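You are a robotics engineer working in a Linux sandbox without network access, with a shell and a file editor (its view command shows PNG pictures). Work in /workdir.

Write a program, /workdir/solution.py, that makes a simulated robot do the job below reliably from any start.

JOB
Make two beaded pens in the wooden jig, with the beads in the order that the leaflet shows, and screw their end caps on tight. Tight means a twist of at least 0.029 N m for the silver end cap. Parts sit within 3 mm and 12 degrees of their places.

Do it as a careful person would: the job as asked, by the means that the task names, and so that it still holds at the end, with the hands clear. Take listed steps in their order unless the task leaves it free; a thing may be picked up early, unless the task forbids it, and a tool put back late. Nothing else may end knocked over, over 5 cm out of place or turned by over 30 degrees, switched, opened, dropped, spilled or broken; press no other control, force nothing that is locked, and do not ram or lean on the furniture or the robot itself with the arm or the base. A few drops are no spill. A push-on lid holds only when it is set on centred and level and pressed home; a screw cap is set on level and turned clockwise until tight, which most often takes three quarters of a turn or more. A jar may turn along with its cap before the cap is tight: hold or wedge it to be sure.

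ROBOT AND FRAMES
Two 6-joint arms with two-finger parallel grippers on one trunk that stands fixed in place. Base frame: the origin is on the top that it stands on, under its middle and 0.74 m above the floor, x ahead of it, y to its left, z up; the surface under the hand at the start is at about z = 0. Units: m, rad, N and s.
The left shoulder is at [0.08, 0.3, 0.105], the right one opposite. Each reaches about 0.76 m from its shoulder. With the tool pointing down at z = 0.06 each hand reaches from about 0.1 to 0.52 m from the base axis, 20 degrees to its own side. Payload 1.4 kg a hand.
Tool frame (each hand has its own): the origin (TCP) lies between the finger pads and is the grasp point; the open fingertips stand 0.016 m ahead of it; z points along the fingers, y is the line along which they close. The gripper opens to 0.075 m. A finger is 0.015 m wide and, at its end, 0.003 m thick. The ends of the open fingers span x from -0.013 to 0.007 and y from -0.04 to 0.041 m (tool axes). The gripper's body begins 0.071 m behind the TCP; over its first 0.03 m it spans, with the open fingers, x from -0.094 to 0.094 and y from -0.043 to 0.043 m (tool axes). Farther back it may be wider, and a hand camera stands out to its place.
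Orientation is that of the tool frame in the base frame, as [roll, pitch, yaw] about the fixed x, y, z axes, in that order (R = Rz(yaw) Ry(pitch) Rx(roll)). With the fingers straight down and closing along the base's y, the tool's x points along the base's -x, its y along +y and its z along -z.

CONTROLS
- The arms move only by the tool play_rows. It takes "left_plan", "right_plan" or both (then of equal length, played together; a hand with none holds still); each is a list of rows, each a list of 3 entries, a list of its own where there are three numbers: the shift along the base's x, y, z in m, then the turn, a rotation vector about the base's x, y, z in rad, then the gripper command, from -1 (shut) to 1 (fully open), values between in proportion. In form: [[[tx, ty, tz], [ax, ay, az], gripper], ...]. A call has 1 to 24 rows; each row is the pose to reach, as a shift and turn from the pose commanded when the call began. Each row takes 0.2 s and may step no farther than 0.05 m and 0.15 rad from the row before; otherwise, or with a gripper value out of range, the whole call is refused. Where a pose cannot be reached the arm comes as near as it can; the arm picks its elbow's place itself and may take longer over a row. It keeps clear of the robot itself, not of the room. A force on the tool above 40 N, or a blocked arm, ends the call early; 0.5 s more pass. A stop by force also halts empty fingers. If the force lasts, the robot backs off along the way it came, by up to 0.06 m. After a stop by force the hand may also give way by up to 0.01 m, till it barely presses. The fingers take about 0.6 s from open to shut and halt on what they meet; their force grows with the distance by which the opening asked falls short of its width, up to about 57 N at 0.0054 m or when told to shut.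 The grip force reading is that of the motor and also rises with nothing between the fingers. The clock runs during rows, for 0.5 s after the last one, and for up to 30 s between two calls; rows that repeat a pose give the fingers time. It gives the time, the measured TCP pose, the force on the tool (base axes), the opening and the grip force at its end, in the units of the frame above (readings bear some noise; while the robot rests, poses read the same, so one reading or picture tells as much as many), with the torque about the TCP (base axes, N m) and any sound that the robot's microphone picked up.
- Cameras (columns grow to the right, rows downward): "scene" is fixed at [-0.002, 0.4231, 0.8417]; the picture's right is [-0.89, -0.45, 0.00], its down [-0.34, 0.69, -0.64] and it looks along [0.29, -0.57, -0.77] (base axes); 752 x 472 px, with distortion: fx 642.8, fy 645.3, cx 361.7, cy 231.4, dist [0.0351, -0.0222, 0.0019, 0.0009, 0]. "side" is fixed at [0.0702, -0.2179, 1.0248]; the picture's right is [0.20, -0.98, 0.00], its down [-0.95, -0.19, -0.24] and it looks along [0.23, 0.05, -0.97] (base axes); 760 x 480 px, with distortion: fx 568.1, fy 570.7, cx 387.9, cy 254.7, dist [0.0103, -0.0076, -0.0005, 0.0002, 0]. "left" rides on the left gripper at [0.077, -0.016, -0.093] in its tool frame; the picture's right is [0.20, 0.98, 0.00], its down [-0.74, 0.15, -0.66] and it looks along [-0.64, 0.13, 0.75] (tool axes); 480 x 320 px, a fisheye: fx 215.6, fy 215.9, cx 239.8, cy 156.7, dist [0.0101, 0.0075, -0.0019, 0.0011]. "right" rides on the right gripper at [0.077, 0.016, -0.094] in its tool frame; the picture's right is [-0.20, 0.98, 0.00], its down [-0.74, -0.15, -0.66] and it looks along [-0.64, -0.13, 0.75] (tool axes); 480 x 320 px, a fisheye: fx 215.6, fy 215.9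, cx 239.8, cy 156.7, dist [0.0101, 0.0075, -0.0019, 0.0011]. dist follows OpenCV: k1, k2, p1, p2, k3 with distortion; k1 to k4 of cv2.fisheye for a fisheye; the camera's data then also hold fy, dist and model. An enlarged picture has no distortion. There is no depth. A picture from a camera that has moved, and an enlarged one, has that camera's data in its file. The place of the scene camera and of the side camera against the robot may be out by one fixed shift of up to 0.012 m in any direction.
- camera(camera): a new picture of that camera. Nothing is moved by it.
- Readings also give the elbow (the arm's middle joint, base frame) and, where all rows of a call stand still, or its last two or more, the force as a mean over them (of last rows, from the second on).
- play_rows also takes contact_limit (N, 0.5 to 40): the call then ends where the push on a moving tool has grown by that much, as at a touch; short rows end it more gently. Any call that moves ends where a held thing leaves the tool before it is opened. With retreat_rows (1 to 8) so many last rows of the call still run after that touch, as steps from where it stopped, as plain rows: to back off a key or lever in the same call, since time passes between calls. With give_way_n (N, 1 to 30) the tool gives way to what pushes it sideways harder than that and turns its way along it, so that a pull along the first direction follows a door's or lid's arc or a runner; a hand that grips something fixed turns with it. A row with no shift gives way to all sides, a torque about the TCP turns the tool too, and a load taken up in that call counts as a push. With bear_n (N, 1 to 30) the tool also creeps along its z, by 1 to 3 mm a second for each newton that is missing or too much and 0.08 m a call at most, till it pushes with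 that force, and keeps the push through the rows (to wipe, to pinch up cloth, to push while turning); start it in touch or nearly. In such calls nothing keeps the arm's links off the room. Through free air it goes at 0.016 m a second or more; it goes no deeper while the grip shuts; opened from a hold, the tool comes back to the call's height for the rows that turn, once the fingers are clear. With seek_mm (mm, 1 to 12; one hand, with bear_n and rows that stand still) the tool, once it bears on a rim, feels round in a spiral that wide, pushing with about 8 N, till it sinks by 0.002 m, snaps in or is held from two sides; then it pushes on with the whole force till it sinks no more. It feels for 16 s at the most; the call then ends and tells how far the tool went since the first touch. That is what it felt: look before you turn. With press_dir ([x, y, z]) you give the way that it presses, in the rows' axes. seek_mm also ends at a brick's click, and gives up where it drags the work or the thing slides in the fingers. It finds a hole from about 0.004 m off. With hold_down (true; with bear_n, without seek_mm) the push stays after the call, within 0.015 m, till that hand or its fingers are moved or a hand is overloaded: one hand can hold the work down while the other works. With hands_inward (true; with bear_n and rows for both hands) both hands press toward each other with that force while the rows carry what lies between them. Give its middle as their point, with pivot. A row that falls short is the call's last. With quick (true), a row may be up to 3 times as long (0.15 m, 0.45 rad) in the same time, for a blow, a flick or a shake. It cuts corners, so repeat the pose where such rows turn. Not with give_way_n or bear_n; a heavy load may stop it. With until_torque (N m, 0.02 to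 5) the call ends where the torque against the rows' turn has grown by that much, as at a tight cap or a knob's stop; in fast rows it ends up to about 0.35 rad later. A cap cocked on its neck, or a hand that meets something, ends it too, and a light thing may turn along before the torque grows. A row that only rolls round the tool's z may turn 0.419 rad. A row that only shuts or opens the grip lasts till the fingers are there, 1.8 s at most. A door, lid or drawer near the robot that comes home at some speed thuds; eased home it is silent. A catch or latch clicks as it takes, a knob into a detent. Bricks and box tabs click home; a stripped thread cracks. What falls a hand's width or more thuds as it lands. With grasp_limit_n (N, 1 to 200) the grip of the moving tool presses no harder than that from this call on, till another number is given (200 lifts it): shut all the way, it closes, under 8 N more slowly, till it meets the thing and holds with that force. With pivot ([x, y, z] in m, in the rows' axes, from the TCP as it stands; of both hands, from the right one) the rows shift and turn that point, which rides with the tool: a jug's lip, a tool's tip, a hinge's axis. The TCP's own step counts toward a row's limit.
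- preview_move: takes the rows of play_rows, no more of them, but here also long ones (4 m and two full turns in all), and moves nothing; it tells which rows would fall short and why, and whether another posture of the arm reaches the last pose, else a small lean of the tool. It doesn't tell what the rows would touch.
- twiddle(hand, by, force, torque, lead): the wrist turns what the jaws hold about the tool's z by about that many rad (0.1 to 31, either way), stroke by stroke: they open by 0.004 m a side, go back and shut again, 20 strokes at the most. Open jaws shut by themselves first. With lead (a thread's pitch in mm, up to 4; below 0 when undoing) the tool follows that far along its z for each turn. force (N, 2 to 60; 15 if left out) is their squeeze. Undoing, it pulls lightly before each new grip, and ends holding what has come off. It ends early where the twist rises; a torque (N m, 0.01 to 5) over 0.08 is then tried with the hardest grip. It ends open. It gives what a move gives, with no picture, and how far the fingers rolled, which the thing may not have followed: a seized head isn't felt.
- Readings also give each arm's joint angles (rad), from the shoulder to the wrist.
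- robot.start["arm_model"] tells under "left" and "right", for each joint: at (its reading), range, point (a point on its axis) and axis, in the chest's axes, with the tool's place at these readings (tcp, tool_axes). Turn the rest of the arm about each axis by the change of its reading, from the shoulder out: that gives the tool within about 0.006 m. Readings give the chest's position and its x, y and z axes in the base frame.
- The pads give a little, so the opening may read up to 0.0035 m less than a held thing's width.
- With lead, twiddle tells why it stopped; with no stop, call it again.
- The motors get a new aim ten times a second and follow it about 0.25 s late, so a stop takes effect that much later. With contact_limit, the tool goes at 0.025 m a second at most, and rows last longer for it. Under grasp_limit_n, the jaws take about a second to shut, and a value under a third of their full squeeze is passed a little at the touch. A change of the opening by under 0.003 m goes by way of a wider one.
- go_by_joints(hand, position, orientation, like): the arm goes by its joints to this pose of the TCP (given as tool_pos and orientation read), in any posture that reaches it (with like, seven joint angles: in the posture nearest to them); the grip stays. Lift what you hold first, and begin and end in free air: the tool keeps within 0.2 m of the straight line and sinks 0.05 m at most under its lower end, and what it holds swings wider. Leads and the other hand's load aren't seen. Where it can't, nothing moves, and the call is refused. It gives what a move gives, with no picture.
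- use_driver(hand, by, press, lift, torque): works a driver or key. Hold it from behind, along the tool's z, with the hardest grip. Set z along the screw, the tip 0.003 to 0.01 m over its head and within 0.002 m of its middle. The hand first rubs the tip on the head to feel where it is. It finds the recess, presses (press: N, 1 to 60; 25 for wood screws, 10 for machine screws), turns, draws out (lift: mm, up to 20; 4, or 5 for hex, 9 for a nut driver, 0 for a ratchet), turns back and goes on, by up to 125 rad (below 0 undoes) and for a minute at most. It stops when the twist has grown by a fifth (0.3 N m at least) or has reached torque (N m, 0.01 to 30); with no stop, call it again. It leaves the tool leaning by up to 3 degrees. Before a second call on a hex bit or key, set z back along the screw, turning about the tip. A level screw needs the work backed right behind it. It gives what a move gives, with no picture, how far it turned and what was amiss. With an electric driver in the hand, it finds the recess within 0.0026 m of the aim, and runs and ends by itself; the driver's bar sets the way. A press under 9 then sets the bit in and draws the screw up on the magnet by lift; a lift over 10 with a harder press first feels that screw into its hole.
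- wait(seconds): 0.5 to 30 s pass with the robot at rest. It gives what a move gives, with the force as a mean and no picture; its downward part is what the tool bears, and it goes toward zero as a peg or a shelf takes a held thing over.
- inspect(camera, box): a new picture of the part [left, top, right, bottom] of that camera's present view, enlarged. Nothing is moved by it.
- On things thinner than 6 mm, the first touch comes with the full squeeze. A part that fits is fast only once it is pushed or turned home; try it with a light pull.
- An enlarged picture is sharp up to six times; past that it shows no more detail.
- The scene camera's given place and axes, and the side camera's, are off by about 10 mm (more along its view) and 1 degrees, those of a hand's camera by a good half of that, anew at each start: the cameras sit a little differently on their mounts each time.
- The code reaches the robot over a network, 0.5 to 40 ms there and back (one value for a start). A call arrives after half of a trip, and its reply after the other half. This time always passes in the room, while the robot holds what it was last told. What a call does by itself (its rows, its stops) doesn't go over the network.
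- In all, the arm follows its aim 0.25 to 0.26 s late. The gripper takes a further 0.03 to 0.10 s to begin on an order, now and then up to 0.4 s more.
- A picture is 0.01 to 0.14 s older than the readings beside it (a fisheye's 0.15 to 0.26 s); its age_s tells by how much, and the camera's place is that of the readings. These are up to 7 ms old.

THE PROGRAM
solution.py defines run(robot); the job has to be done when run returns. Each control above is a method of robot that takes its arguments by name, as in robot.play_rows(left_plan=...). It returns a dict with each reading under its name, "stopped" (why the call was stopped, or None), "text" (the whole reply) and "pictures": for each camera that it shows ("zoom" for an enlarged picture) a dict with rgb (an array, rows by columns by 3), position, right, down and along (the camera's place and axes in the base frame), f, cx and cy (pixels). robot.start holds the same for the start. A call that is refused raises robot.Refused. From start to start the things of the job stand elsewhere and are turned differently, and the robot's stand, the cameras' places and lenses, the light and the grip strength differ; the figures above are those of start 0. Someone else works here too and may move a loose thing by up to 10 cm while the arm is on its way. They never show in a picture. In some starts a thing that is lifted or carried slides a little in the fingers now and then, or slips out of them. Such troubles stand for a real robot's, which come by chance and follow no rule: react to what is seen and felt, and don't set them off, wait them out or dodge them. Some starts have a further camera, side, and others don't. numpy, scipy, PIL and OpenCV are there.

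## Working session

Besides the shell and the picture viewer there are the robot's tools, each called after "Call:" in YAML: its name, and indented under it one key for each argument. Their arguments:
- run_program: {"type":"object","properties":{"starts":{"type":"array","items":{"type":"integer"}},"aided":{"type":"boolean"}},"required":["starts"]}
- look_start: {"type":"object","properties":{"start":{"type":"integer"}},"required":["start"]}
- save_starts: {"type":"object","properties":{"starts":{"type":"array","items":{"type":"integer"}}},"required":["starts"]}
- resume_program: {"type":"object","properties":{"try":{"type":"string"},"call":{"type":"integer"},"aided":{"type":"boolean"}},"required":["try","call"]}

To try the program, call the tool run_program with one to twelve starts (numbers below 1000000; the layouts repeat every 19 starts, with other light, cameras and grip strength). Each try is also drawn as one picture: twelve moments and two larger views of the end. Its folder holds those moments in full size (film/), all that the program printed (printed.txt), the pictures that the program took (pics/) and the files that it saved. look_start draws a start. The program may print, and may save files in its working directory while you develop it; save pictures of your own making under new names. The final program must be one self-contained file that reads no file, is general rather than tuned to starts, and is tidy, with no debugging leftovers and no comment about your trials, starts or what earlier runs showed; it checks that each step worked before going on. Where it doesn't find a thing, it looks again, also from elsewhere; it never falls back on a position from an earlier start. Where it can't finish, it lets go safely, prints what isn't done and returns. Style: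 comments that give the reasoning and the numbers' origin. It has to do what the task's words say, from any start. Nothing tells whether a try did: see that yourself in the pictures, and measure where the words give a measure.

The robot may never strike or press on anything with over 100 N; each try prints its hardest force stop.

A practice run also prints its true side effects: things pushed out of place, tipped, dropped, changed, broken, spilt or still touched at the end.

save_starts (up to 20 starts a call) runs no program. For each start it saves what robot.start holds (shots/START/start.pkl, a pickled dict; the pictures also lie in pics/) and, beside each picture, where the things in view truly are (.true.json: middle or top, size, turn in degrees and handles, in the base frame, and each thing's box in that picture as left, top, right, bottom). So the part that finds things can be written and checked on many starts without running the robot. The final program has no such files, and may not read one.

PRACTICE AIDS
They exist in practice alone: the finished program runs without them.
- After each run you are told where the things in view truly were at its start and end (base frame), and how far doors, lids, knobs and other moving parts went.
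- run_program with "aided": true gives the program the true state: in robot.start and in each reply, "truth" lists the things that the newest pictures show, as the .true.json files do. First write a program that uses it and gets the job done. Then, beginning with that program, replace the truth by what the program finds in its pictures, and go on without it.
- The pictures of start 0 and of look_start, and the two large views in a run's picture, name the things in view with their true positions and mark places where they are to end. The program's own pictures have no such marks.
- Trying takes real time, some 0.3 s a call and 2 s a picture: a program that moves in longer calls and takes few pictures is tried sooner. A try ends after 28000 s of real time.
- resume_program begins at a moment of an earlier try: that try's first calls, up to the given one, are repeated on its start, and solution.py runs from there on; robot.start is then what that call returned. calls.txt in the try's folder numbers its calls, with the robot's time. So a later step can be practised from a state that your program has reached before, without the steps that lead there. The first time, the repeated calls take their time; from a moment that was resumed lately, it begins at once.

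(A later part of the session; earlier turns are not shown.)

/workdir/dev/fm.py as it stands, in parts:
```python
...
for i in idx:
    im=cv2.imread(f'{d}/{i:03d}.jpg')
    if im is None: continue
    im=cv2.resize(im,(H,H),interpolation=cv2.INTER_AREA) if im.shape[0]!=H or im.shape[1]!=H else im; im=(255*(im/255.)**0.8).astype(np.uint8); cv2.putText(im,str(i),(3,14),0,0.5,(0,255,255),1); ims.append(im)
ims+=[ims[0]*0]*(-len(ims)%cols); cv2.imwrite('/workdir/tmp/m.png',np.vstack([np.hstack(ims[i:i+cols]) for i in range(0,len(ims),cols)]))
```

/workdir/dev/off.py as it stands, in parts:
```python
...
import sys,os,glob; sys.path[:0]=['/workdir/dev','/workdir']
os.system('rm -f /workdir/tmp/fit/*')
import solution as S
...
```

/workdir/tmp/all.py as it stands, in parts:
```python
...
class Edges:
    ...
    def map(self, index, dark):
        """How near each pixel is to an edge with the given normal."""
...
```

Call:
run_program:
  starts: [190,191,193,194,203,197]

```text
start 190: the program ran to its end; ended at 1398 s after 1496 calls; force stops 0; side effects: none; picture: runs/049_start190/film.png
truly, at the start (base frame, m): pen blank middle [0.417, 0.09, 0.082], turned -85.0 degrees; purple round bead middle [0.346, 0.235, 0.008], turned 160.0 degrees; black daisy bead middle [0.25, -0.042, 0.009], turned -87.0 degrees; yellow drum bead middle [0.248, -0.083, 0.007], turned 98.0 degrees; pink round bead middle [0.093, 0.008, 0.007], turned 30.0 degrees; pen blank middle [0.421, 0.018, 0.082], turned -85.0 degrees; purple round bead middle [0.211, -0.092, 0.008], turned 100.0 degrees; black daisy bead middle [0.376, -0.259, 0.009], turned -11.0 degrees; yellow drum bead middle [0.272, -0.29, 0.017], turned 130.0 degrees; pink round bead middle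 [0.331, -0.459, 0.007], turned 139.0 degrees; silver end cap middle [0.322, 0.072, 0.017], turned -45.0 degrees; silver end cap middle [0.425, -0.064, 0.007], turned 18.0 degrees; bearing cover middle [0.365, 0.3, 0.005], turned -87.0 degrees; bearing cover middle [0.365, 0.36, 0.005], turned -93.0 degrees; catch tray middle [0.48, 0.325, 0.009], turned -90.0 degrees; crank handle middle [0.237, 0.321, 0.009], turned -90.0 degrees
truly, at the end (base frame, m): pen blank middle [0.325, -0.131, 0.082], turned -89.0 degrees; purple round bead middle [0.324, -0.131, 0.101], turned 70.0 degrees; black daisy bead middle [0.325, -0.049, 0.117], turned -87.0 degrees; yellow drum bead middle [0.248, -0.083, 0.007], turned 98.0 degrees; pink round bead middle [0.093, 0.008, 0.007], turned 30.0 degrees; pen blank middle [0.325, -0.049, 0.082], turned -150.0 degrees; purple round bead middle [0.325, -0.049, 0.101], turned 119.0 degrees; black daisy bead middle [0.325, -0.131, 0.117], turned 16.0 degrees; yellow drum bead middle [0.272, -0.29, 0.017], turned 130.0 degrees; pink round bead middle [0.331, -0.459, 0.007], turned 139.0 degrees; silver end cap middle [0.322, 0.072, 0.017], turned -45.0 degrees; silver end cap middle [0.425, -0.064, 0.007], turned 18.0 degrees; crank handle middle [0.237, 0.321, 0.009], turned -90.0 degrees; bead board middle [0.216, -0.304, 0.008], turned -112.0 degrees; bearing cover middle [0.365, 0.3, 0.005], turned -87.0 degrees; bearing cover middle [0.365, 0.36, 0.005], turned -93.0 degrees
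Trouble: the daisy bead did not stay on the rod
Trouble: the daisy bead is not where it was seen
Trouble: the daisy bead is not where it was seen
Trouble: the daisy bead is not where it was seen
Trouble: the right arm finds no free way
Trouble: the left arm finds no free way
Trouble: the left arm finds no free way
Trouble: the daisy bead is out of reach
Trouble: the right arm finds no free way
Trouble: the daisy bead is not where it was seen
Trouble: the daisy bead is not where it was seen
Trouble: no daisy bead is to be seen
Trouble: the daisy bead is not where it was seen
Trouble: the daisy bead is not where it was seen
Trouble: the daisy bead is not where it was seen
Trouble: the daisy bead is out of reach
Trouble: the daisy bead is not where it was seen
Not done: a pen lacks its yellow bead; a pen lacks its pink bead; a pen lacks its end cap; a pen lacks its daisy bead; a pen lacks its yellow bead; a pen lacks its pink bead; a pen lacks its end cap

start 191: the program ran to its end; ended at 2036 s after 2095 calls; force stops 0; side effects: none; picture: runs/049_start191/film.png
truly, at the start (base frame, m): pen blank middle [0.489, 0.254, 0.082], turned -104.0 degrees; purple round bead middle [0.434, 0.353, 0.008], turned -97.0 degrees; black daisy bead middle [0.271, 0.288, 0.019], turned -85.0 degrees; yellow drum bead middle [0.468, 0.317, 0.007], turned -9.0 degrees; pink round bead middle [0.615, 0.237, 0.007], turned -132.0 degrees; pen blank middle [0.469, 0.185, 0.082], turned -104.0 degrees; purple round bead middle [0.244, -0.198, 0.008], turned -17.0 degrees; black daisy bead middle [0.178, 0.019, 0.009], turned 120.0 degrees; yellow drum bead middle [0.3, 0.112, 0.007], turned -168.0 degrees; pink round bead middle [0.447, 0.119, 0.007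], turned -149.0 degrees; silver end cap middle [0.34, 0.36, 0.007], turned 69.0 degrees; silver end cap middle [0.245, 0.052, 0.007], turned 180.0 degrees; pen blank rack middle [0.479, 0.22, 0.02], turned -104.0 degrees; bead board middle [0.257, 0.273, 0.008], turned -77.0 degrees; bearing cover middle [0.415, 0.45, 0.005], turned -87.0 degrees; bead board middle [0.355, -0.14, 0.008], turned -90.0 degrees
truly, at the end (base frame, m): pen blank middle [0.375, 0.02, 0.082], turned -85.0 degrees; purple round bead middle [0.375, 0.101, 0.101], turned -140.0 degrees; black daisy bead middle [0.375, 0.02, 0.117], turned -150.0 degrees; yellow drum bead middle [0.375, 0.1, 0.133], turned -18.0 degrees; pink round bead middle [0.375, 0.1, 0.147], turned 158.0 degrees; pen blank middle [0.375, 0.1, 0.082], turned -90.0 degrees; purple round bead middle [0.375, 0.02, 0.1], turned 43.0 degrees; black daisy bead middle [0.375, 0.1, 0.117], turned 89.0 degrees; yellow drum bead middle [0.375, 0.02, 0.133], turned 160.0 degrees; pink round bead middle [0.375, 0.02, 0.146], turned -102.0 degrees; silver end cap middle [0.375, 0.019, 0.159], turned -137.0 degrees; silver end cap middle [0.376, 0.114, 0.048], turned -76.0 degrees; bead board middle [0.256, 0.276, 0.008], turned -76.0 degrees; crank handle middle [0.287, 0.471, 0.009], turned -90.0 degrees; bead board middle [0.355, -0.14, 0.008], turned -90.0 degrees; bearing cover middle [0.415, 0.45, 0.005], turned -87.0 degrees
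Trouble: the cap has come off
Trouble: the left arm finds no free way
Trouble: the end cap is not where it was seen
Trouble: the end cap is not where it was seen
Trouble: the end cap is out of reach
Trouble: the end cap is not where it was seen
Trouble: the end cap is not where it was seen
Trouble: the end cap is not where it was seen
Trouble: the end cap is not where it was seen
Trouble: the end cap is not where it was seen
Trouble: the end cap is not where it was seen
Trouble: the end cap is not where it was seen
Trouble: the end cap is not where it was seen
Trouble: the end cap is not where it was seen
Trouble: the end cap is not where it was seen
Not done: a pen lacks its end cap

start 193: the program ran to its end; ended at 993 s after 784 calls; force stops 0; side effects: none; picture: runs/049_start193/film.png
truly, at the start (base frame, m): pen blank middle [0.518, 0.24, 0.082], turned -100.0 degrees; purple round bead middle [0.227, 0.063, 0.008], turned 23.0 degrees; black daisy bead middle [0.499, 0.109, 0.009], turned 173.0 degrees; yellow drum bead middle [0.232, -0.028, 0.007], turned 120.0 degrees; pink round bead middle [0.279, 0.051, 0.007], turned -20.0 degrees; pen blank middle [0.503, 0.17, 0.082], turned -100.0 degrees; purple round bead middle [0.246, -0.316, 0.008], turned -118.0 degrees; black daisy bead middle [0.35, -0.234, 0.019], turned -152.0 degrees; yellow drum bead middle [0.227, -0.202, 0.007], turned 8.0 degrees; pink round bead middle [0.517, 0.015, 0.007], turned -46.0 degrees; silver end cap middle [0.368, 0.271, 0.007], turned 124.0 degrees; silver end cap middle [0.386, -0.253, 0.017], turned -104.0 degrees; bearing cover middle [0.415, 0.35, 0.005], turned -87.0 degrees; bead board middle [0.358, -0.266, 0.008], turned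 -90.0 degrees; bearing cover middle [0.415, 0.41, 0.005], turned -93.0 degrees; pen blank rack middle [0.51, 0.205, 0.02], turned -100.0 degrees
truly, at the end (base frame, m): pen blank middle [0.375, 0.001, 0.082], turned -150.0 degrees; purple round bead middle [0.375, -0.081, 0.1], turned 29.0 degrees; black daisy bead middle [0.375, 0.001, 0.117], turned 63.0 degrees; yellow drum bead middle [0.375, 0.001, 0.133], turned 88.0 degrees; pink round bead middle [0.375, 0.001, 0.146], turned 138.0 degrees; pen blank middle [0.375, -0.08, 0.082], turned -153.0 degrees; purple round bead middle [0.375, 0.001, 0.1], turned -34.0 degrees; black daisy bead middle [0.375, -0.08, 0.117], turned -135.0 degrees; yellow drum bead middle [0.375, -0.081, 0.133], turned -23.0 degrees; pink round bead middle [0.375, -0.08, 0.146], turned -81.0 degrees; silver end cap middle [0.375, 0.001, 0.159], turned -13.0 degrees; silver end cap middle [0.375, -0.08, 0.159], turned -150.0 degrees; crank handle middle [0.287, 0.371, 0.009], turned -90.0 degrees; bead board middle [0.361, -0.265, 0.008], turned -89.0 degrees; bead board middle [0.355, 0.16, 0.008], turned -90.0 degrees; bearing cover middle [0.415, 0.35, 0.005], turned -87.0 degrees
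Both pens are made.

start 194: the program ran to its end; ended at 1483 s after 1303 calls; force stops 0; side effects: none; picture: runs/049_start194/film.png
truly, at the start (base frame, m): pen blank middle [0.492, 0.153, 0.082], turned -73.0 degrees; purple round bead middle [0.406, -0.131, 0.008], turned -66.0 degrees; black daisy bead middle [0.229, 0.13, 0.009], turned 150.0 degrees; yellow drum bead middle [0.245, -0.185, 0.007], turned 121.0 degrees; pink round bead middle [0.219, 0.065, 0.007], turned -33.0 degrees; pen blank middle [0.51, 0.083, 0.082], turned -73.0 degrees; purple round bead middle [0.256, -0.082, 0.008], turned -67.0 degrees; black daisy bead middle [0.458, -0.159, 0.009], turned 133.0 degrees; yellow drum bead middle [0.379, -0.044, 0.007], turned 169.0 degrees; pink round bead middle [0.427, -0.088, 0.007], turned -12.0 degrees; silver end cap middle [0.322, 0.159, 0.017], turned -82.0 degrees; silver end cap middle [0.412, -0.215, 0.007], turned 118.0 degrees; bearing cover middle [0.365, 0.3, 0.005], turned -87.0 degrees; bearing cover middle [0.365, 0.36, 0.005], turned -93.0 degrees; catch tray middle [0.48, 0.325, 0.009], turned -90.0 degrees; bead board middle [0.305, -0.29, 0.008], turned -90.0 degrees
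truly, at the end (base frame, m): pen blank middle [0.325, -0.13, 0.082], turned -94.0 degrees; purple round bead middle [0.324, -0.13, 0.1], turned -45.0 degrees; black daisy bead middle [0.324, -0.13, 0.117], turned 100.0 degrees; yellow drum bead middle [0.324, -0.13, 0.133], turned 74.0 degrees; pink round bead middle [0.324, -0.13, 0.146], turned -43.0 degrees; pen blank middle [0.325, -0.05, 0.082], turned -34.0 degrees; purple round bead middle [0.324, -0.05, 0.1], turned -29.0 degrees; black daisy bead middle [0.324, -0.05, 0.117], turned 139.0 degrees; yellow drum bead middle [0.325, -0.05, 0.133], turned -147.0 degrees; pink round bead middle [0.325, -0.05, 0.146], turned -90.0 degrees; silver end cap middle [0.325, -0.05, 0.159], turned 106.0 degrees; silver end cap middle [0.325, -0.13, 0.159], turned 29.0 degrees; crank handle middle [0.237, 0.321, 0.009], turned -90.0 degrees; bead board middle [0.305, -0.29, 0.008], turned -90.0 degrees; bearing cover middle [0.365, 0.3, 0.005], turned -87.0 degrees; bearing cover middle [0.365, 0.36, 0.005], turned -93.0 degrees
Trouble: the purple bead is not where it was seen
Trouble: the load has slipped out of the fingers
Trouble: the fingers missed the pink bead
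Trouble: the fingers missed the pink bead
Trouble: the pink bead is not where it was seen
Trouble: the fingers missed the pink bead
Trouble: the pink bead is not where it was seen
Both pens are made.

start 203: the program ran to its end; ended at 809 s after 929 calls; force stops 0; side effects: none; picture: runs/049_start203/film.png
truly, at the start (base frame, m): pen blank middle [0.471, 0.302, 0.082], turned -113.0 degrees; purple round bead middle [0.167, 0.367, 0.008], turned 45.0 degrees; black daisy bead middle [0.307, 0.326, 0.019], turned -162.0 degrees; yellow drum bead middle [0.235, 0.18, 0.007], turned 14.0 degrees; pink round bead middle [0.289, 0.2, 0.007], turned -110.0 degrees; pen blank middle [0.441, 0.237, 0.082], turned -113.0 degrees; purple round bead middle [0.357, -0.203, 0.008], turned -74.0 degrees; black daisy bead middle [0.398, -0.14, 0.009], turned -13.0 degrees; yellow drum bead middle [0.1, 0.026, 0.007], turned -82.0 degrees; pink round bead middle [0.367, -0.031, 0.007], turned -88.0 degrees; silver end cap middle [0.359, 0.371, 0.006], turned -87.0 degrees; silver end cap middle [0.396, 0.056, 0.007], turned -153.0 degrees; pen blank rack middle [0.456, 0.27, 0.02], turned -113.0 degrees; bead board middle [0.273, 0.306, 0.008], turned -90.0 degrees; bearing cover middle [0.315, 0.45, 0.005], turned -87.0 degrees; catch tray middle [0.43, 0.475, 0.009], turned -90.0 degrees
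truly, at the end (base frame, m): pen blank middle [0.275, 0.1, 0.082], turned -150.0 degrees; purple round bead middle [0.092, 0.403, 0.008], turned 45.0 degrees; black daisy bead middle [0.307, 0.326, 0.019], turned -162.0 degrees; yellow drum bead middle [0.235, 0.18, 0.007], turned 14.0 degrees; pink round bead middle [0.289, 0.2, 0.007], turned -110.0 degrees; pen blank middle [0.275, 0.02, 0.082], turned -150.0 degrees; purple round bead middle [0.275, 0.02, 0.101], turned -35.0 degrees; black daisy bead middle [0.398, -0.14, 0.009], turned -13.0 degrees; yellow drum bead middle [0.1, 0.026, 0.007], turned -82.0 degrees; pink round bead middle [0.367, -0.031, 0.007], turned -88.0 degrees; silver end cap middle [0.359, 0.371, 0.006], turned -87.0 degrees; silver end cap middle [0.396, 0.056, 0.007], turned -153.0 degrees; bead board middle [0.273, 0.306, 0.008], turned -90.0 degrees; bead board middle [0.255, -0.14, 0.008], turned -90.0 degrees; bearing cover middle [0.315, 0.45, 0.005], turned -87.0 degrees; crank handle middle [0.187, 0.471, 0.009], turned -90.0 degrees
Trouble: the purple bead is not where it was seen
Trouble: the purple bead is out of reach
Trouble: the left arm finds no free way
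Trouble: the left arm finds no free way
Trouble: the left arm finds no free way
Trouble: the left arm finds no free way
Trouble: the left arm finds no free way
Trouble: the left arm finds no free way
Trouble: the fingers missed the purple bead
Trouble: the left arm finds no free way
Trouble: the left arm finds no free way
Trouble: the left arm finds no free way
Trouble: the left arm finds no free way
Trouble: the left arm finds no free way
Trouble: the left arm finds no free way
Trouble: the purple bead is out of reach
Trouble: no purple bead is to be seen
Trouble: the purple bead is out of reach
Trouble: no purple bead is to be seen
Trouble: the purple bead is out of reach
Trouble: no purple bead is to be seen
Trouble: the purple bead is out of reach
Not done: a pen lacks its daisy bead; a pen lacks its yellow bead; a pen lacks its pink bead; a pen lacks its end cap; a pen lacks its purple bead; a pen lacks its daisy bead; a pen lacks its yellow bead; a pen lacks its pink bead; a pen lacks its end cap

start 197: the program ran to its end; ended at 1389 s after 1162 calls; force stops 0; side effects: none; picture: runs/049_start197/film.png
truly, at the start (base frame, m): pen blank middle [0.513, 0.19, 0.082], turned -97.0 degrees; purple round bead middle [0.684, 0.076, 0.008], turned 151.0 degrees; black daisy bead middle [0.456, -0.062, 0.009], turned -132.0 degrees; yellow drum bead middle [0.306, 0.272, 0.007], turned -145.0 degrees; pink round bead middle [0.44, 0.173, 0.007], turned -115.0 degrees; pen blank middle [0.501, 0.119, 0.082], turned -97.0 degrees; purple round bead middle [0.264, -0.245, 0.008], turned -8.0 degrees; black daisy bead middle [0.412, -0.245, 0.009], turned 28.0 degrees; yellow drum bead middle [0.277, -0.122, 0.017], turned 33.0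 degrees; pink round bead middle [0.227, -0.044, 0.008], turned 93.0 degrees; silver end cap middle [0.197, 0.043, 0.007], turned 153.0 degrees; silver end cap middle [0.419, -0.201, 0.007], turned 141.0 degrees; bearing cover middle [0.415, 0.35, 0.005], turned -87.0 degrees; bearing cover middle [0.415, 0.41, 0.005], turned -93.0 degrees; crank handle middle [0.287, 0.371, 0.009], turned -90.0 degrees; bead board middle [0.355, 0.16, 0.008], turned -90.0 degrees
truly, at the end (base frame, m): pen blank middle [0.375, -0.08, 0.082], turned -95.0 degrees; purple round bead middle [0.376, 0.0, 0.1], turned 104.0 degrees; black daisy bead middle [0.375, 0.0, 0.117], turned -95.0 degrees; yellow drum bead middle [0.376, 0.0, 0.133], turned 176.0 degrees; pink round bead middle [0.374, -0.08, 0.146], turned -164.0 degrees; pen blank middle [0.375, 0.0, 0.082], turned -153.0 degrees; purple round bead middle [0.374, -0.08, 0.1], turned 49.0 degrees; black daisy bead middle [0.374, -0.08, 0.117], turned 54.0 degrees; yellow drum bead middle [0.374, -0.08, 0.133], turned 26.0 degrees; pink round bead middle [0.376, 0.0, 0.146], turned 104.0 degrees; silver end cap middle [0.375, 0.0, 0.159], turned -73.0 degrees; silver end cap middle [0.375, -0.08, 0.159], turned 64.0 degrees; crank handle middle [0.287, 0.371, 0.009], turned -90.0 degrees; bead board middle [0.255, -0.129, 0.008], turned -91.0 degrees; bead board middle [0.355, 0.16, 0.008], turned -90.0 degrees; bearing cover middle [0.415, 0.35, 0.005], turned -87.0 degrees
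Trouble: the pink bead did not stay on the rod
Trouble: the pink bead is not where it was seen
Both pens are made.
```

```bash
cd /workdir; grep -B12 -m1 "TROUBLE" runs/049_start190/log.txt | cut -c1-150; echo; grep -B22 -m1 "TROUBLE" runs/049_start191/log.txt | cut -c1-150; echo; grep -B14 -m1 "TROUBLE" runs/049_start197/log.txt | cut -c1-150; grep -h -E " move | seated|posts" runs/049_start{190,191,203}/log.txt | cut -d' ' -f3- | head -48 | tr '\n' ';'
```

```text
255/239s f51 pick [252.0 -42.0 8.9] [0.0 0.0 1000.0] left 0.834 -0.349 0.55 True
260/244s f52 seen 0.748 0.5 True [-2.6 1.2 1.3]
262/246s f52 down [-0.6 0.1 0.4]
263/248s f52 width 0.0195
264/250s f52 STEP thread
264/250s f52 posts left 2.64 0.000827 [1.3 1.4]
272/257s f54 rod 0.71 0.758 [-1.0 1.1 15.1] [7.5 -0.1 15.6] [324.5 -50.3 144.9] [-0.1 0.1 -0.3] [1.1 -1.0 2.4]
279/261s f56 rod 0.744 0.853 [-0.6 0.3 2.6] [7.9 -0.1 15.7] [324.9 -50.2 144.8] [-0.0 0.0 -0.1] [1.1 -1.0 2.8]
283/263s f58 dip [-0.5 -0.2 -8.3] 0.597 [-0.1 -0.5 -8.3] [-1.0 0.9 -0.2]
287/267s f59 on 0.462 [-1.6 0.0 -1.2] False
293/274s f60 on 0.411 [-0.8 1.3 -2.4] False
297/279s f61 on 0.365 [-0.5 0.2 -2.3] False
297/279s f61 TROUBLE the daisy bead did not stay on the rod 

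607/696s f120 STEP thread
607/696s f120 posts left 2.68 4.03e-05 [1.5 1.6]
615/704s f122 rod 0.722 0.523 [3.6 -1.5 11.3] [6.1 0.2 16.6] [372.2 102.3 161.4] [-0.1 0.1 -0.4] [0.2 -0.2 0.5]
619/706s f124 rod 0.71 0.542 [-0.8 -0.2 2.9] [6.2 0.2 16.7] [372.3 102.4 161.8] [-0.1 0.1 -0.2] [0.3 -0.3 0.9]
623/708s f126 dip [1.5 -1.8 -1.1] 0.748 [1.8 -1.9 -0.6] [-0.9 0.2 2.0]
630/712s f128 rod 0.74 0.529 [-1.4 0.3 3.4] [6.1 0.2 16.8] [373.1 102.4 162.0] [-0.1 0.1 -0.2] [0.4 -0.3 1.2]
636/715s f130 rod 0.727 0.529 [-0.4 -0.1 3.2] [6.1 0.2 16.6] [373.2 102.5 162.1] [-0.1 0.1 -0.3] [0.4 -0.3 1.2]
640/717s f132 dip [3.8 -2.4 -1.2] 0.723 [3.9 -2.5 -1.1] [-1.0 0.4 0.5]
647/722s f134 rod 0.729 0.333 [0.6 -1.4 0.6] [6.3 0.1 16.4] [371.8 104.4 164.1] [-0.1 0.0 -0.2] [0.3 -0.2 0.8]
657/728s f136 rod 0.729 0.531 [-0.1 -0.1 1.0] [6.0 0.2 16.6] [371.3 104.6 165.7] [-0.1 0.1 -0.4] [-0.0 0.0 -0.1]
661/730s f138 dip [1.2 -0.7 -7.9] 0.765 [1.2 -0.6 -7.9] [-0.5 -0.4 0.0]
665/734s f139 on 0.404 [-2.0 1.3 5.3] True
665/734s f139 STEP screw
665/734s f139 strokes left 23 0.55
672/742s f140 cap 0 0.205 0 [9.7 5.8 -1.1] 0
674/745s f140 stroke 0.0005
677/747s f141 cap 0 0.26 0 [1.2 -1.1 -5.0] 0
679/750s f141 stroke 0
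682/752s f142 cap 0 0.241 0 [2.1 4.2 -5.2] 0
685/756s f142 stroke 0
691/762s f143 on 0.321 [-1.0 -0.3 -4.1] True
697/769s f144 on 0.234 [-0.1 -2.0 -4.1] True
697/769s f144 TROUBLE the cap has come off 

437/434s f92 down [0.4 0.3 0.6]
438/436s f92 width 0.0149
439/438s f92 STEP thread
439/438s f92 posts right 2.67 0.00158 [1.1 1.2]
447/446s f94 rod 0.755 0.61 [2.6 2.3 5.6] [3.9 -0.3 19.3] [374.6 0.9 160.8] [0.0 0.0 0.0] [-0.6 -0.3 -1.3]
452/449s f96 rod 0.743 0.668 [-0.2 -0.4 2.5] [3.8 -0.3 19.2] [374.6 0.9 160.8] [-0.0 -0.0 -0.1] [-0.6 -0.3 -1.4]
456/451s f98 dip [0.9 0.6 -1.7] 0.749 [0.8 0.5 -1.6] [-0.7 -0.9 0.1]
462/454s f100 rod 0.753 0.609 [-0.6 0.2 1.8] [3.7 -0.3 19.2] [375.0 0.8 161.1] [-0.1 -0.0 -0.1] [-0.6 -0.3 -1.5]
466/456s f102 dip [0.0 0.7 -1.9] 0.754 [-0.4 0.5 -1.8] [0.0 -0.7 1.5]
477/463s f104 rod 0.762 0.6 [-0.3 -0.9 2.6] [3.8 -0.3 19.2] [374.7 1.1 161.7] [-0.0 -0.0 -0.0] [-0.7 -0.4 -1.7]
481/465s f106 dip [0.6 -0.5 -2.3] 0.749 [0.6 -0.5 -2.5] [-0.9 -0.1 0.3]
485/469s f107 on 0.435 [-5.3 -0.3 -1.6] False
491/474s f108 on 0.3 [-4.7 -0.4 -1.2] False
495/479s f109 on 0.248 [-0.2 -3.7 -3.5] False
495/479s f109 TROUBLE the pink bead did not stay on the rod 
posts right 3 0.00611 [1.9 2.0 2.3];move [-1.4 -0.1 0.7];move [-0.4 -0.3 -3.8];move [-0.5 -0.0 -5.6];move [0.1 -0.2 -7.2];move [-0.1 0.3 -24.6];seated 0.895 [0.3 0.8 -0.3];posts right 3.14 0.000121 [1.8 2.0 2.1];move [-1.8 -0.4 -0.1];move [-0.0 -0.1 -1.0];move [0.3 0.7 -3.7];move [-1.1 -0.4 -7.3];move [-0.1 -0.1 -8.6];move [0.1 0.0 -24.3];seated 0.905 [0.3 -0.3 -0.5];posts left 6.47 3.65 [0.7 0.9];posts left 2.64 0.00073 [1.2 1.3];posts right 2.64 0.000167 [1.7 1.8];posts left 2.64 0.000827 [1.3 1.4];posts left 3.23 0.00487 [1.7 1.8 2.1];move [-1.3 -0.1 -0.4];move [-0.7 0.5 -4.0];move [-0.6 -0.0 -7.2];move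 [0.2 0.4 -8.5];move [-0.1 0.4 -24.6];seated 0.894 [0.3 0.3 0.7];posts left 3.42 6.41e-05 [1.9 2.0 2.3];move [-1.3 0.1 0.0];move [-0.3 0.0 -3.6];move [-0.4 -0.0 -6.6];move [-0.2 -0.1 -7.8];move [0.2 0.4 -24.7];seated 0.914 [0.0 0.3 0.4];posts right 2.65 0.00111 [1.2 1.3];posts left 2.66 1.76e-05 [1.5 1.6];posts left 2.66 0.000146 [1.2 1.4];posts right 7.27 4.46 [0.6 0.8];posts left 2.65 0.000165 [1.3 1.4];posts left 2.65 2.95e-05 [1.7 1.8];posts left 4.49 1.83 [0.8 1.0];posts left 2.65 1.62e-05 [1.7 1.8];posts left 2.66 0.000119 [1.3 1.4];posts left 2.68 4.03e-05 [1.5 1.6];posts left 3.35 0.0338 [1.9 2.1 2.3];move [-1.1 0.0 -0.2];move [-0.4 0.4 -4.3];move [-0.5 -0.0 -6.4];move [-0.4 0.1 -8.8];
```

```bash
cd /workdir && cat > dev/fm2.py <<'E'
"""montage from several runs: fm2.py cols size RUN:a:b ..."""
import sys,glob,cv2,numpy as np
cols=int(sys.argv[1]); H=int(sys.argv[2]); ims=[]
for a in sys.argv[3:]:
    r,*ab=a.split(':'); d='/workdir/tmp/fit' if r=='tmp' else sorted(glob.glob(f'/workdir/runs/*{r}*'))[-1]+'/fit'
    for i in (range(*map(int,ab)) if len(ab)>1 else [int(ab[0])]):
        im=cv2.imread(f'{d}/{i:03d}.jpg')
        if im is None: continue
        im=cv2.resize(im,(H,H),interpolation=cv2.INTER_AREA); im=(255*(im/255.)**0.8).astype(np.uint8); cv2.putText(im,f'{r[-3:]}:{i}',(3,14),0,0.5,(0,255,255),1); ims.append(im)
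ims+=[ims[0]*0]*(-len(ims)%cols); cv2.imwrite('/workdir/tmp/m.png',np.vstack([np.hstack(ims[i:i+cols]) for i in range(0,len(ims),cols)]))
E
python3 dev/fm2.py 5 280 start190:54:61 start191:122:126 start191:130:139
```

```text
(no output)
```

View /workdir/tmp/m.png

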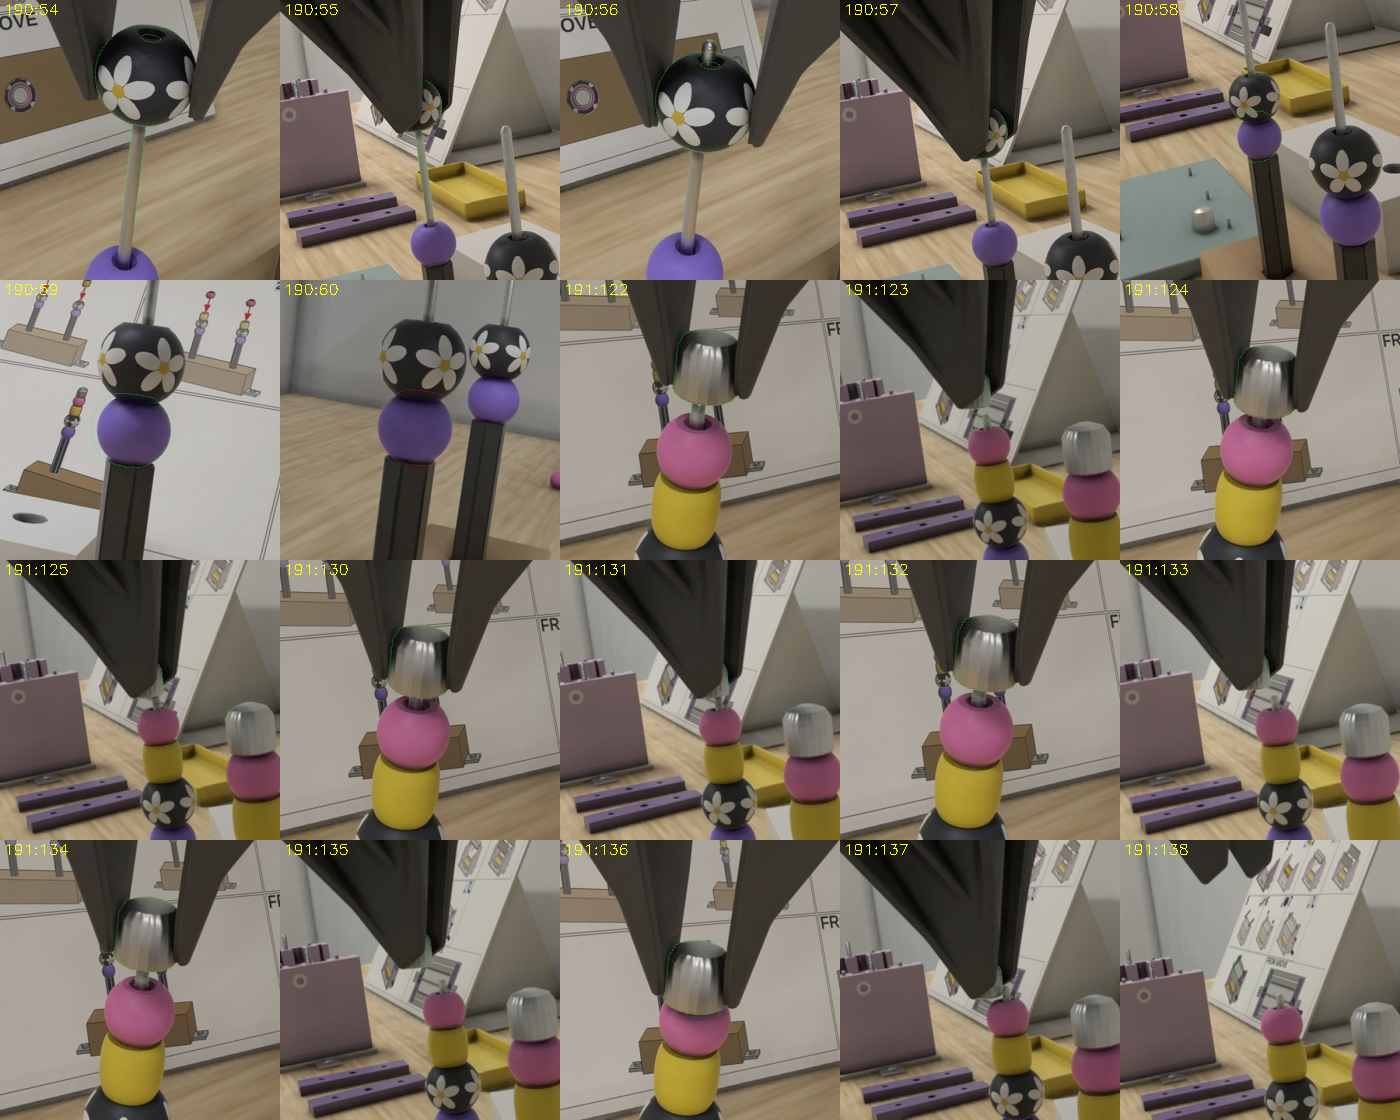

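```bash
cd /workdir && grep -E " (rod|dip|on|STEP thread)" runs/049_start190/log.txt | head -22 | cut -c1-140; for r in 190 191 193 194 197 203; do echo $r; awk '/ rod /{z=$14; gsub(/]/,"",z); if(!f){f=z}; l=z; n++} / dip /{d++; g=$10; gsub(/]/,"",g)} / on /{if(n){o=$7; gsub(/]/,"",o); printf "%s>%s n%d d%d g%s on%s(%s) | ",f,l,n,d,g,o,$4}; f=0;n=0;d=0} END{print ""}' runs/049_start$r/log.txt; done
```

```text
145/146s f25 STEP thread
155/158s f27 rod 0.725 0.844 [-1.8 1.1 6.8] [5.3 0.0 17.3] [326.0 -131.1 156.0] [-0.1 0.2 -0.4] [0.4 -0.6 1.2]
164/163s f29 rod 0.714 0.828 [-0.6 0.4 2.5] [5.3 -0.0 17.0] [325.9 -131.0 156.4] [-0.2 0.2 -0.4] [0.5 -0.7 1.5]
168/165s f31 dip [1.0 -1.8 -7.2] 0.748 [1.0 -1.8 -7.3] [0.3 -0.2 1.1]
172/168s f32 on 0.828 [1.2 0.2 2.4] True
181/179s f33 STEP thread
189/185s f35 rod 0.65 0.799 [0.6 0.8 13.0] [6.3 -0.1 16.0] [325.0 -50.7 151.7] [-0.2 0.2 -0.5] [1.8 -1.6 3.9]
199/191s f37 rod 0.671 0.858 [-0.7 0.7 0.3] [6.4 -0.0 16.3] [324.4 -49.9 151.7] [-0.2 0.1 -0.4] [1.7 -1.5 4.5]
206/195s f39 rod 0.631 0.846 [-0.6 0.8 2.9] [6.4 -0.0 16.1] [324.3 -50.1 151.4] [-0.2 0.2 -0.4] [1.8 -1.6 4.6]
210/197s f41 dip [-0.3 0.7 -8.1] 0.701 [-0.4 0.7 -8.0] [0.2 1.7 -1.5]
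214/201s f42 on 0.867 [0.5 2.6 6.8] True
223/211s f43 STEP thread
233/222s f45 rod 0.719 0.723 [0.9 0.5 5.6] [6.7 -0.2 16.5] [326.3 -131.0 158.4] [-0.4 -0.2 -0.8] [-0.5 -0.2 -1.0]
241/227s f47 rod 0.689 0.747 [-0.7 -0.3 3.3] [6.8 -0.2 16.2] [326.4 -131.0 158.5] [-0.4 -0.2 -0.9] [-0.6 -0.3 -1.2]
245/229s f49 dip [0.4 0.3 -5.4] 0.728 [0.2 0.2 -5.4] [-0.5 0.0 0.8]
249/232s f50 on 0.695 [-0.2 -0.4 1.3] False
255/239s f51 on 0.69 [0.1 -0.1 0.3] True
264/250s f52 STEP thread
272/257s f54 rod 0.71 0.758 [-1.0 1.1 15.1] [7.5 -0.1 15.6] [324.5 -50.3 144.9] [-0.1 0.1 -0.3] [1.1 -1.0 2.4]
279/261s f56 rod 0.744 0.853 [-0.6 0.3 2.6] [7.9 -0.1 15.7] [324.9 -50.2 144.8] [-0.0 0.0 -0.1] [1.1 -1.0 2.8]
283/263s f58 dip [-0.5 -0.2 -8.3] 0.597 [-0.1 -0.5 -8.3] [-1.0 0.9 -0.2]
287/267s f59 on 0.462 [-1.6 0.0 -1.2] False
190
156.0>156.4 n2 d1 g-7.3 on2.4(0.828) | 151.7>151.4 n3 d1 g-8.0 on6.8(0.867) | 158.4>158.5 n2 d1 g-5.4 on1.3(0.695) | 144.9>144.8 n2 d1 g-8.3 on-1.2(0.462) | > n1 d0 g-8.3 ondid(the) | 
191
159.8>161.5 n4 d1 g-3.6 on-0.8(0.805) | 159.5>160.4 n2 d1 g-7.0 on0.3(0.687) | 160.6>161.2 n3 d1 g-5.1 on-0.9(0.654) | 160.2>160.3 n2 d1 g-6.7 on0.3(0.734) | 160.4>161.0 n2 d1 g-4.0 on-0.3(0.87) | 161.2>161.1 n2 d1 g-5.6 on0.7(0.748) | 160.7>160.5 n2 d1 g-6.3 on0.4(0.699) | 161.3>161.7 n2 d1 g-6.8 on0.5(0.669) | 160.7>161.5 n2 d1 g-3.8 on1.6(0.724) | 161.4>165.7 n6 d3 g-7.9 on5.3(0.404) | 
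193
157.3>157.6 n2 d1 g-2.4 on1.4(0.768) | 156.1>156.1 n3 d1 g-4.8 on3.9(0.847) | 153.5>153.1 n2 d1 g-4.9 on5.8(0.44) | 159.9>160.2 n2 d1 g-6.3 on0.1(0.681) | 158.9>159.2 n2 d1 g-7.0 on1.2(0.869) | 160.0>160.1 n2 d1 g-3.6 on0.9(0.857) | 160.1>159.8 n2 d1 g-8.3 on1.1(0.766) | 160.3>160.0 n2 d1 g-6.0 on0.1(0.633) | 160.1>160.8 n2 d1 g-3.9 on2.0(0.8) | 159.9>159.8 n2 d1 g-3.1 on3.0(0.639) | 
194
157.5>156.7 n4 d1 g-5.2 on1.4(0.741) | 157.5>156.6 n3 d1 g-6.4 on1.5(0.797) | 157.9>157.8 n2 d1 g-7.9 on0.8(0.608) | 156.3>156.9 n2 d1 g-5.4 on1.2(0.728) | 158.0>157.2 n3 d1 g-6.7 on0.9(0.75) | 157.0>156.4 n2 d1 g-4.6 on1.9(0.867) | 159.5>159.6 n4 d1 g-5.3 on0.4(0.715) | 157.3>157.5 n3 d1 g-5.9 on0.9(0.781) | 157.7>157.7 n3 d1 g-3.0 on3.5(0.756) | 157.8>157.6 n4 d1 g-3.0 on3.4(0.636) | 
197
159.0>159.4 n3 d1 g-4.1 on-0.2(0.681) | 156.8>158.3 n3 d1 g-5.5 on1.1(0.861) | 158.6>158.5 n2 d1 g-4.3 on0.4(0.698) | 157.7>158.7 n2 d1 g-6.2 on1.2(0.74) | 159.0>158.9 n2 d1 g-4.1 on1.6(0.911) | 158.7>159.9 n2 d1 g-5.1 on0.4(0.852) | 158.9>159.4 n2 d1 g-6.6 on0.2(0.592) | 160.8>161.7 n4 d3 g-2.5 on-1.6(0.435) | > n1 d0 g-2.5 ondid(the) | 161.1>161.6 n4 d2 g-2.2 on-2.1(0.705) | 158.5>158.3 n2 d1 g-2.7 on3.2(0.812) | 158.8>158.7 n2 d1 g-2.7 on2.6(0.687) | 
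203
153.7>153.4 n2 d1 g-5.8 on3.7(0.884) | 
```

```bash
cd /workdir && cat > dev/fm3.py <<'E'
"""centre crops, full size: fm3.py cols half RUN:a:b ..."""
import sys,glob,cv2,numpy as np
cols=int(sys.argv[1]); H=int(sys.argv[2]); ims=[]
for a in sys.argv[3:]:
    r,*ab=a.split(':'); d='/workdir/tmp/fit' if r=='tmp' else sorted(glob.glob(f'/workdir/runs/*{r}*'))[-1]+'/fit'
    for i in (range(*map(int,ab)) if len(ab)>1 else [int(ab[0])]):
        im=cv2.imread(f'{d}/{i:03d}.jpg')
        if im is None: continue
        c=np.array(im.shape[:2])//2; im=np.pad(im,((H,H),(H,H),(0,0)))[c[0]:c[0]+2*H,c[1]:c[1]+2*H]; im=(255*(im/255.)**0.8).astype(np.uint8); cv2.putText(im,f'{r[-3:]}:{i}',(3,14),0,0.5,(0,255,255),1); ims.append(im)
ims+=[ims[0]*0]*(-len(ims)%cols); cv2.imwrite('/workdir/tmp/m.png',np.vstack([np.hstack(ims[i:i+cols]) for i in range(0,len(ims),cols)]))
E
python3 dev/fm3.py 4 170 start190:33:35 start190:52:54 start197:92:94 start197:102:106 start191:120:122
```

```text
(no output)
```

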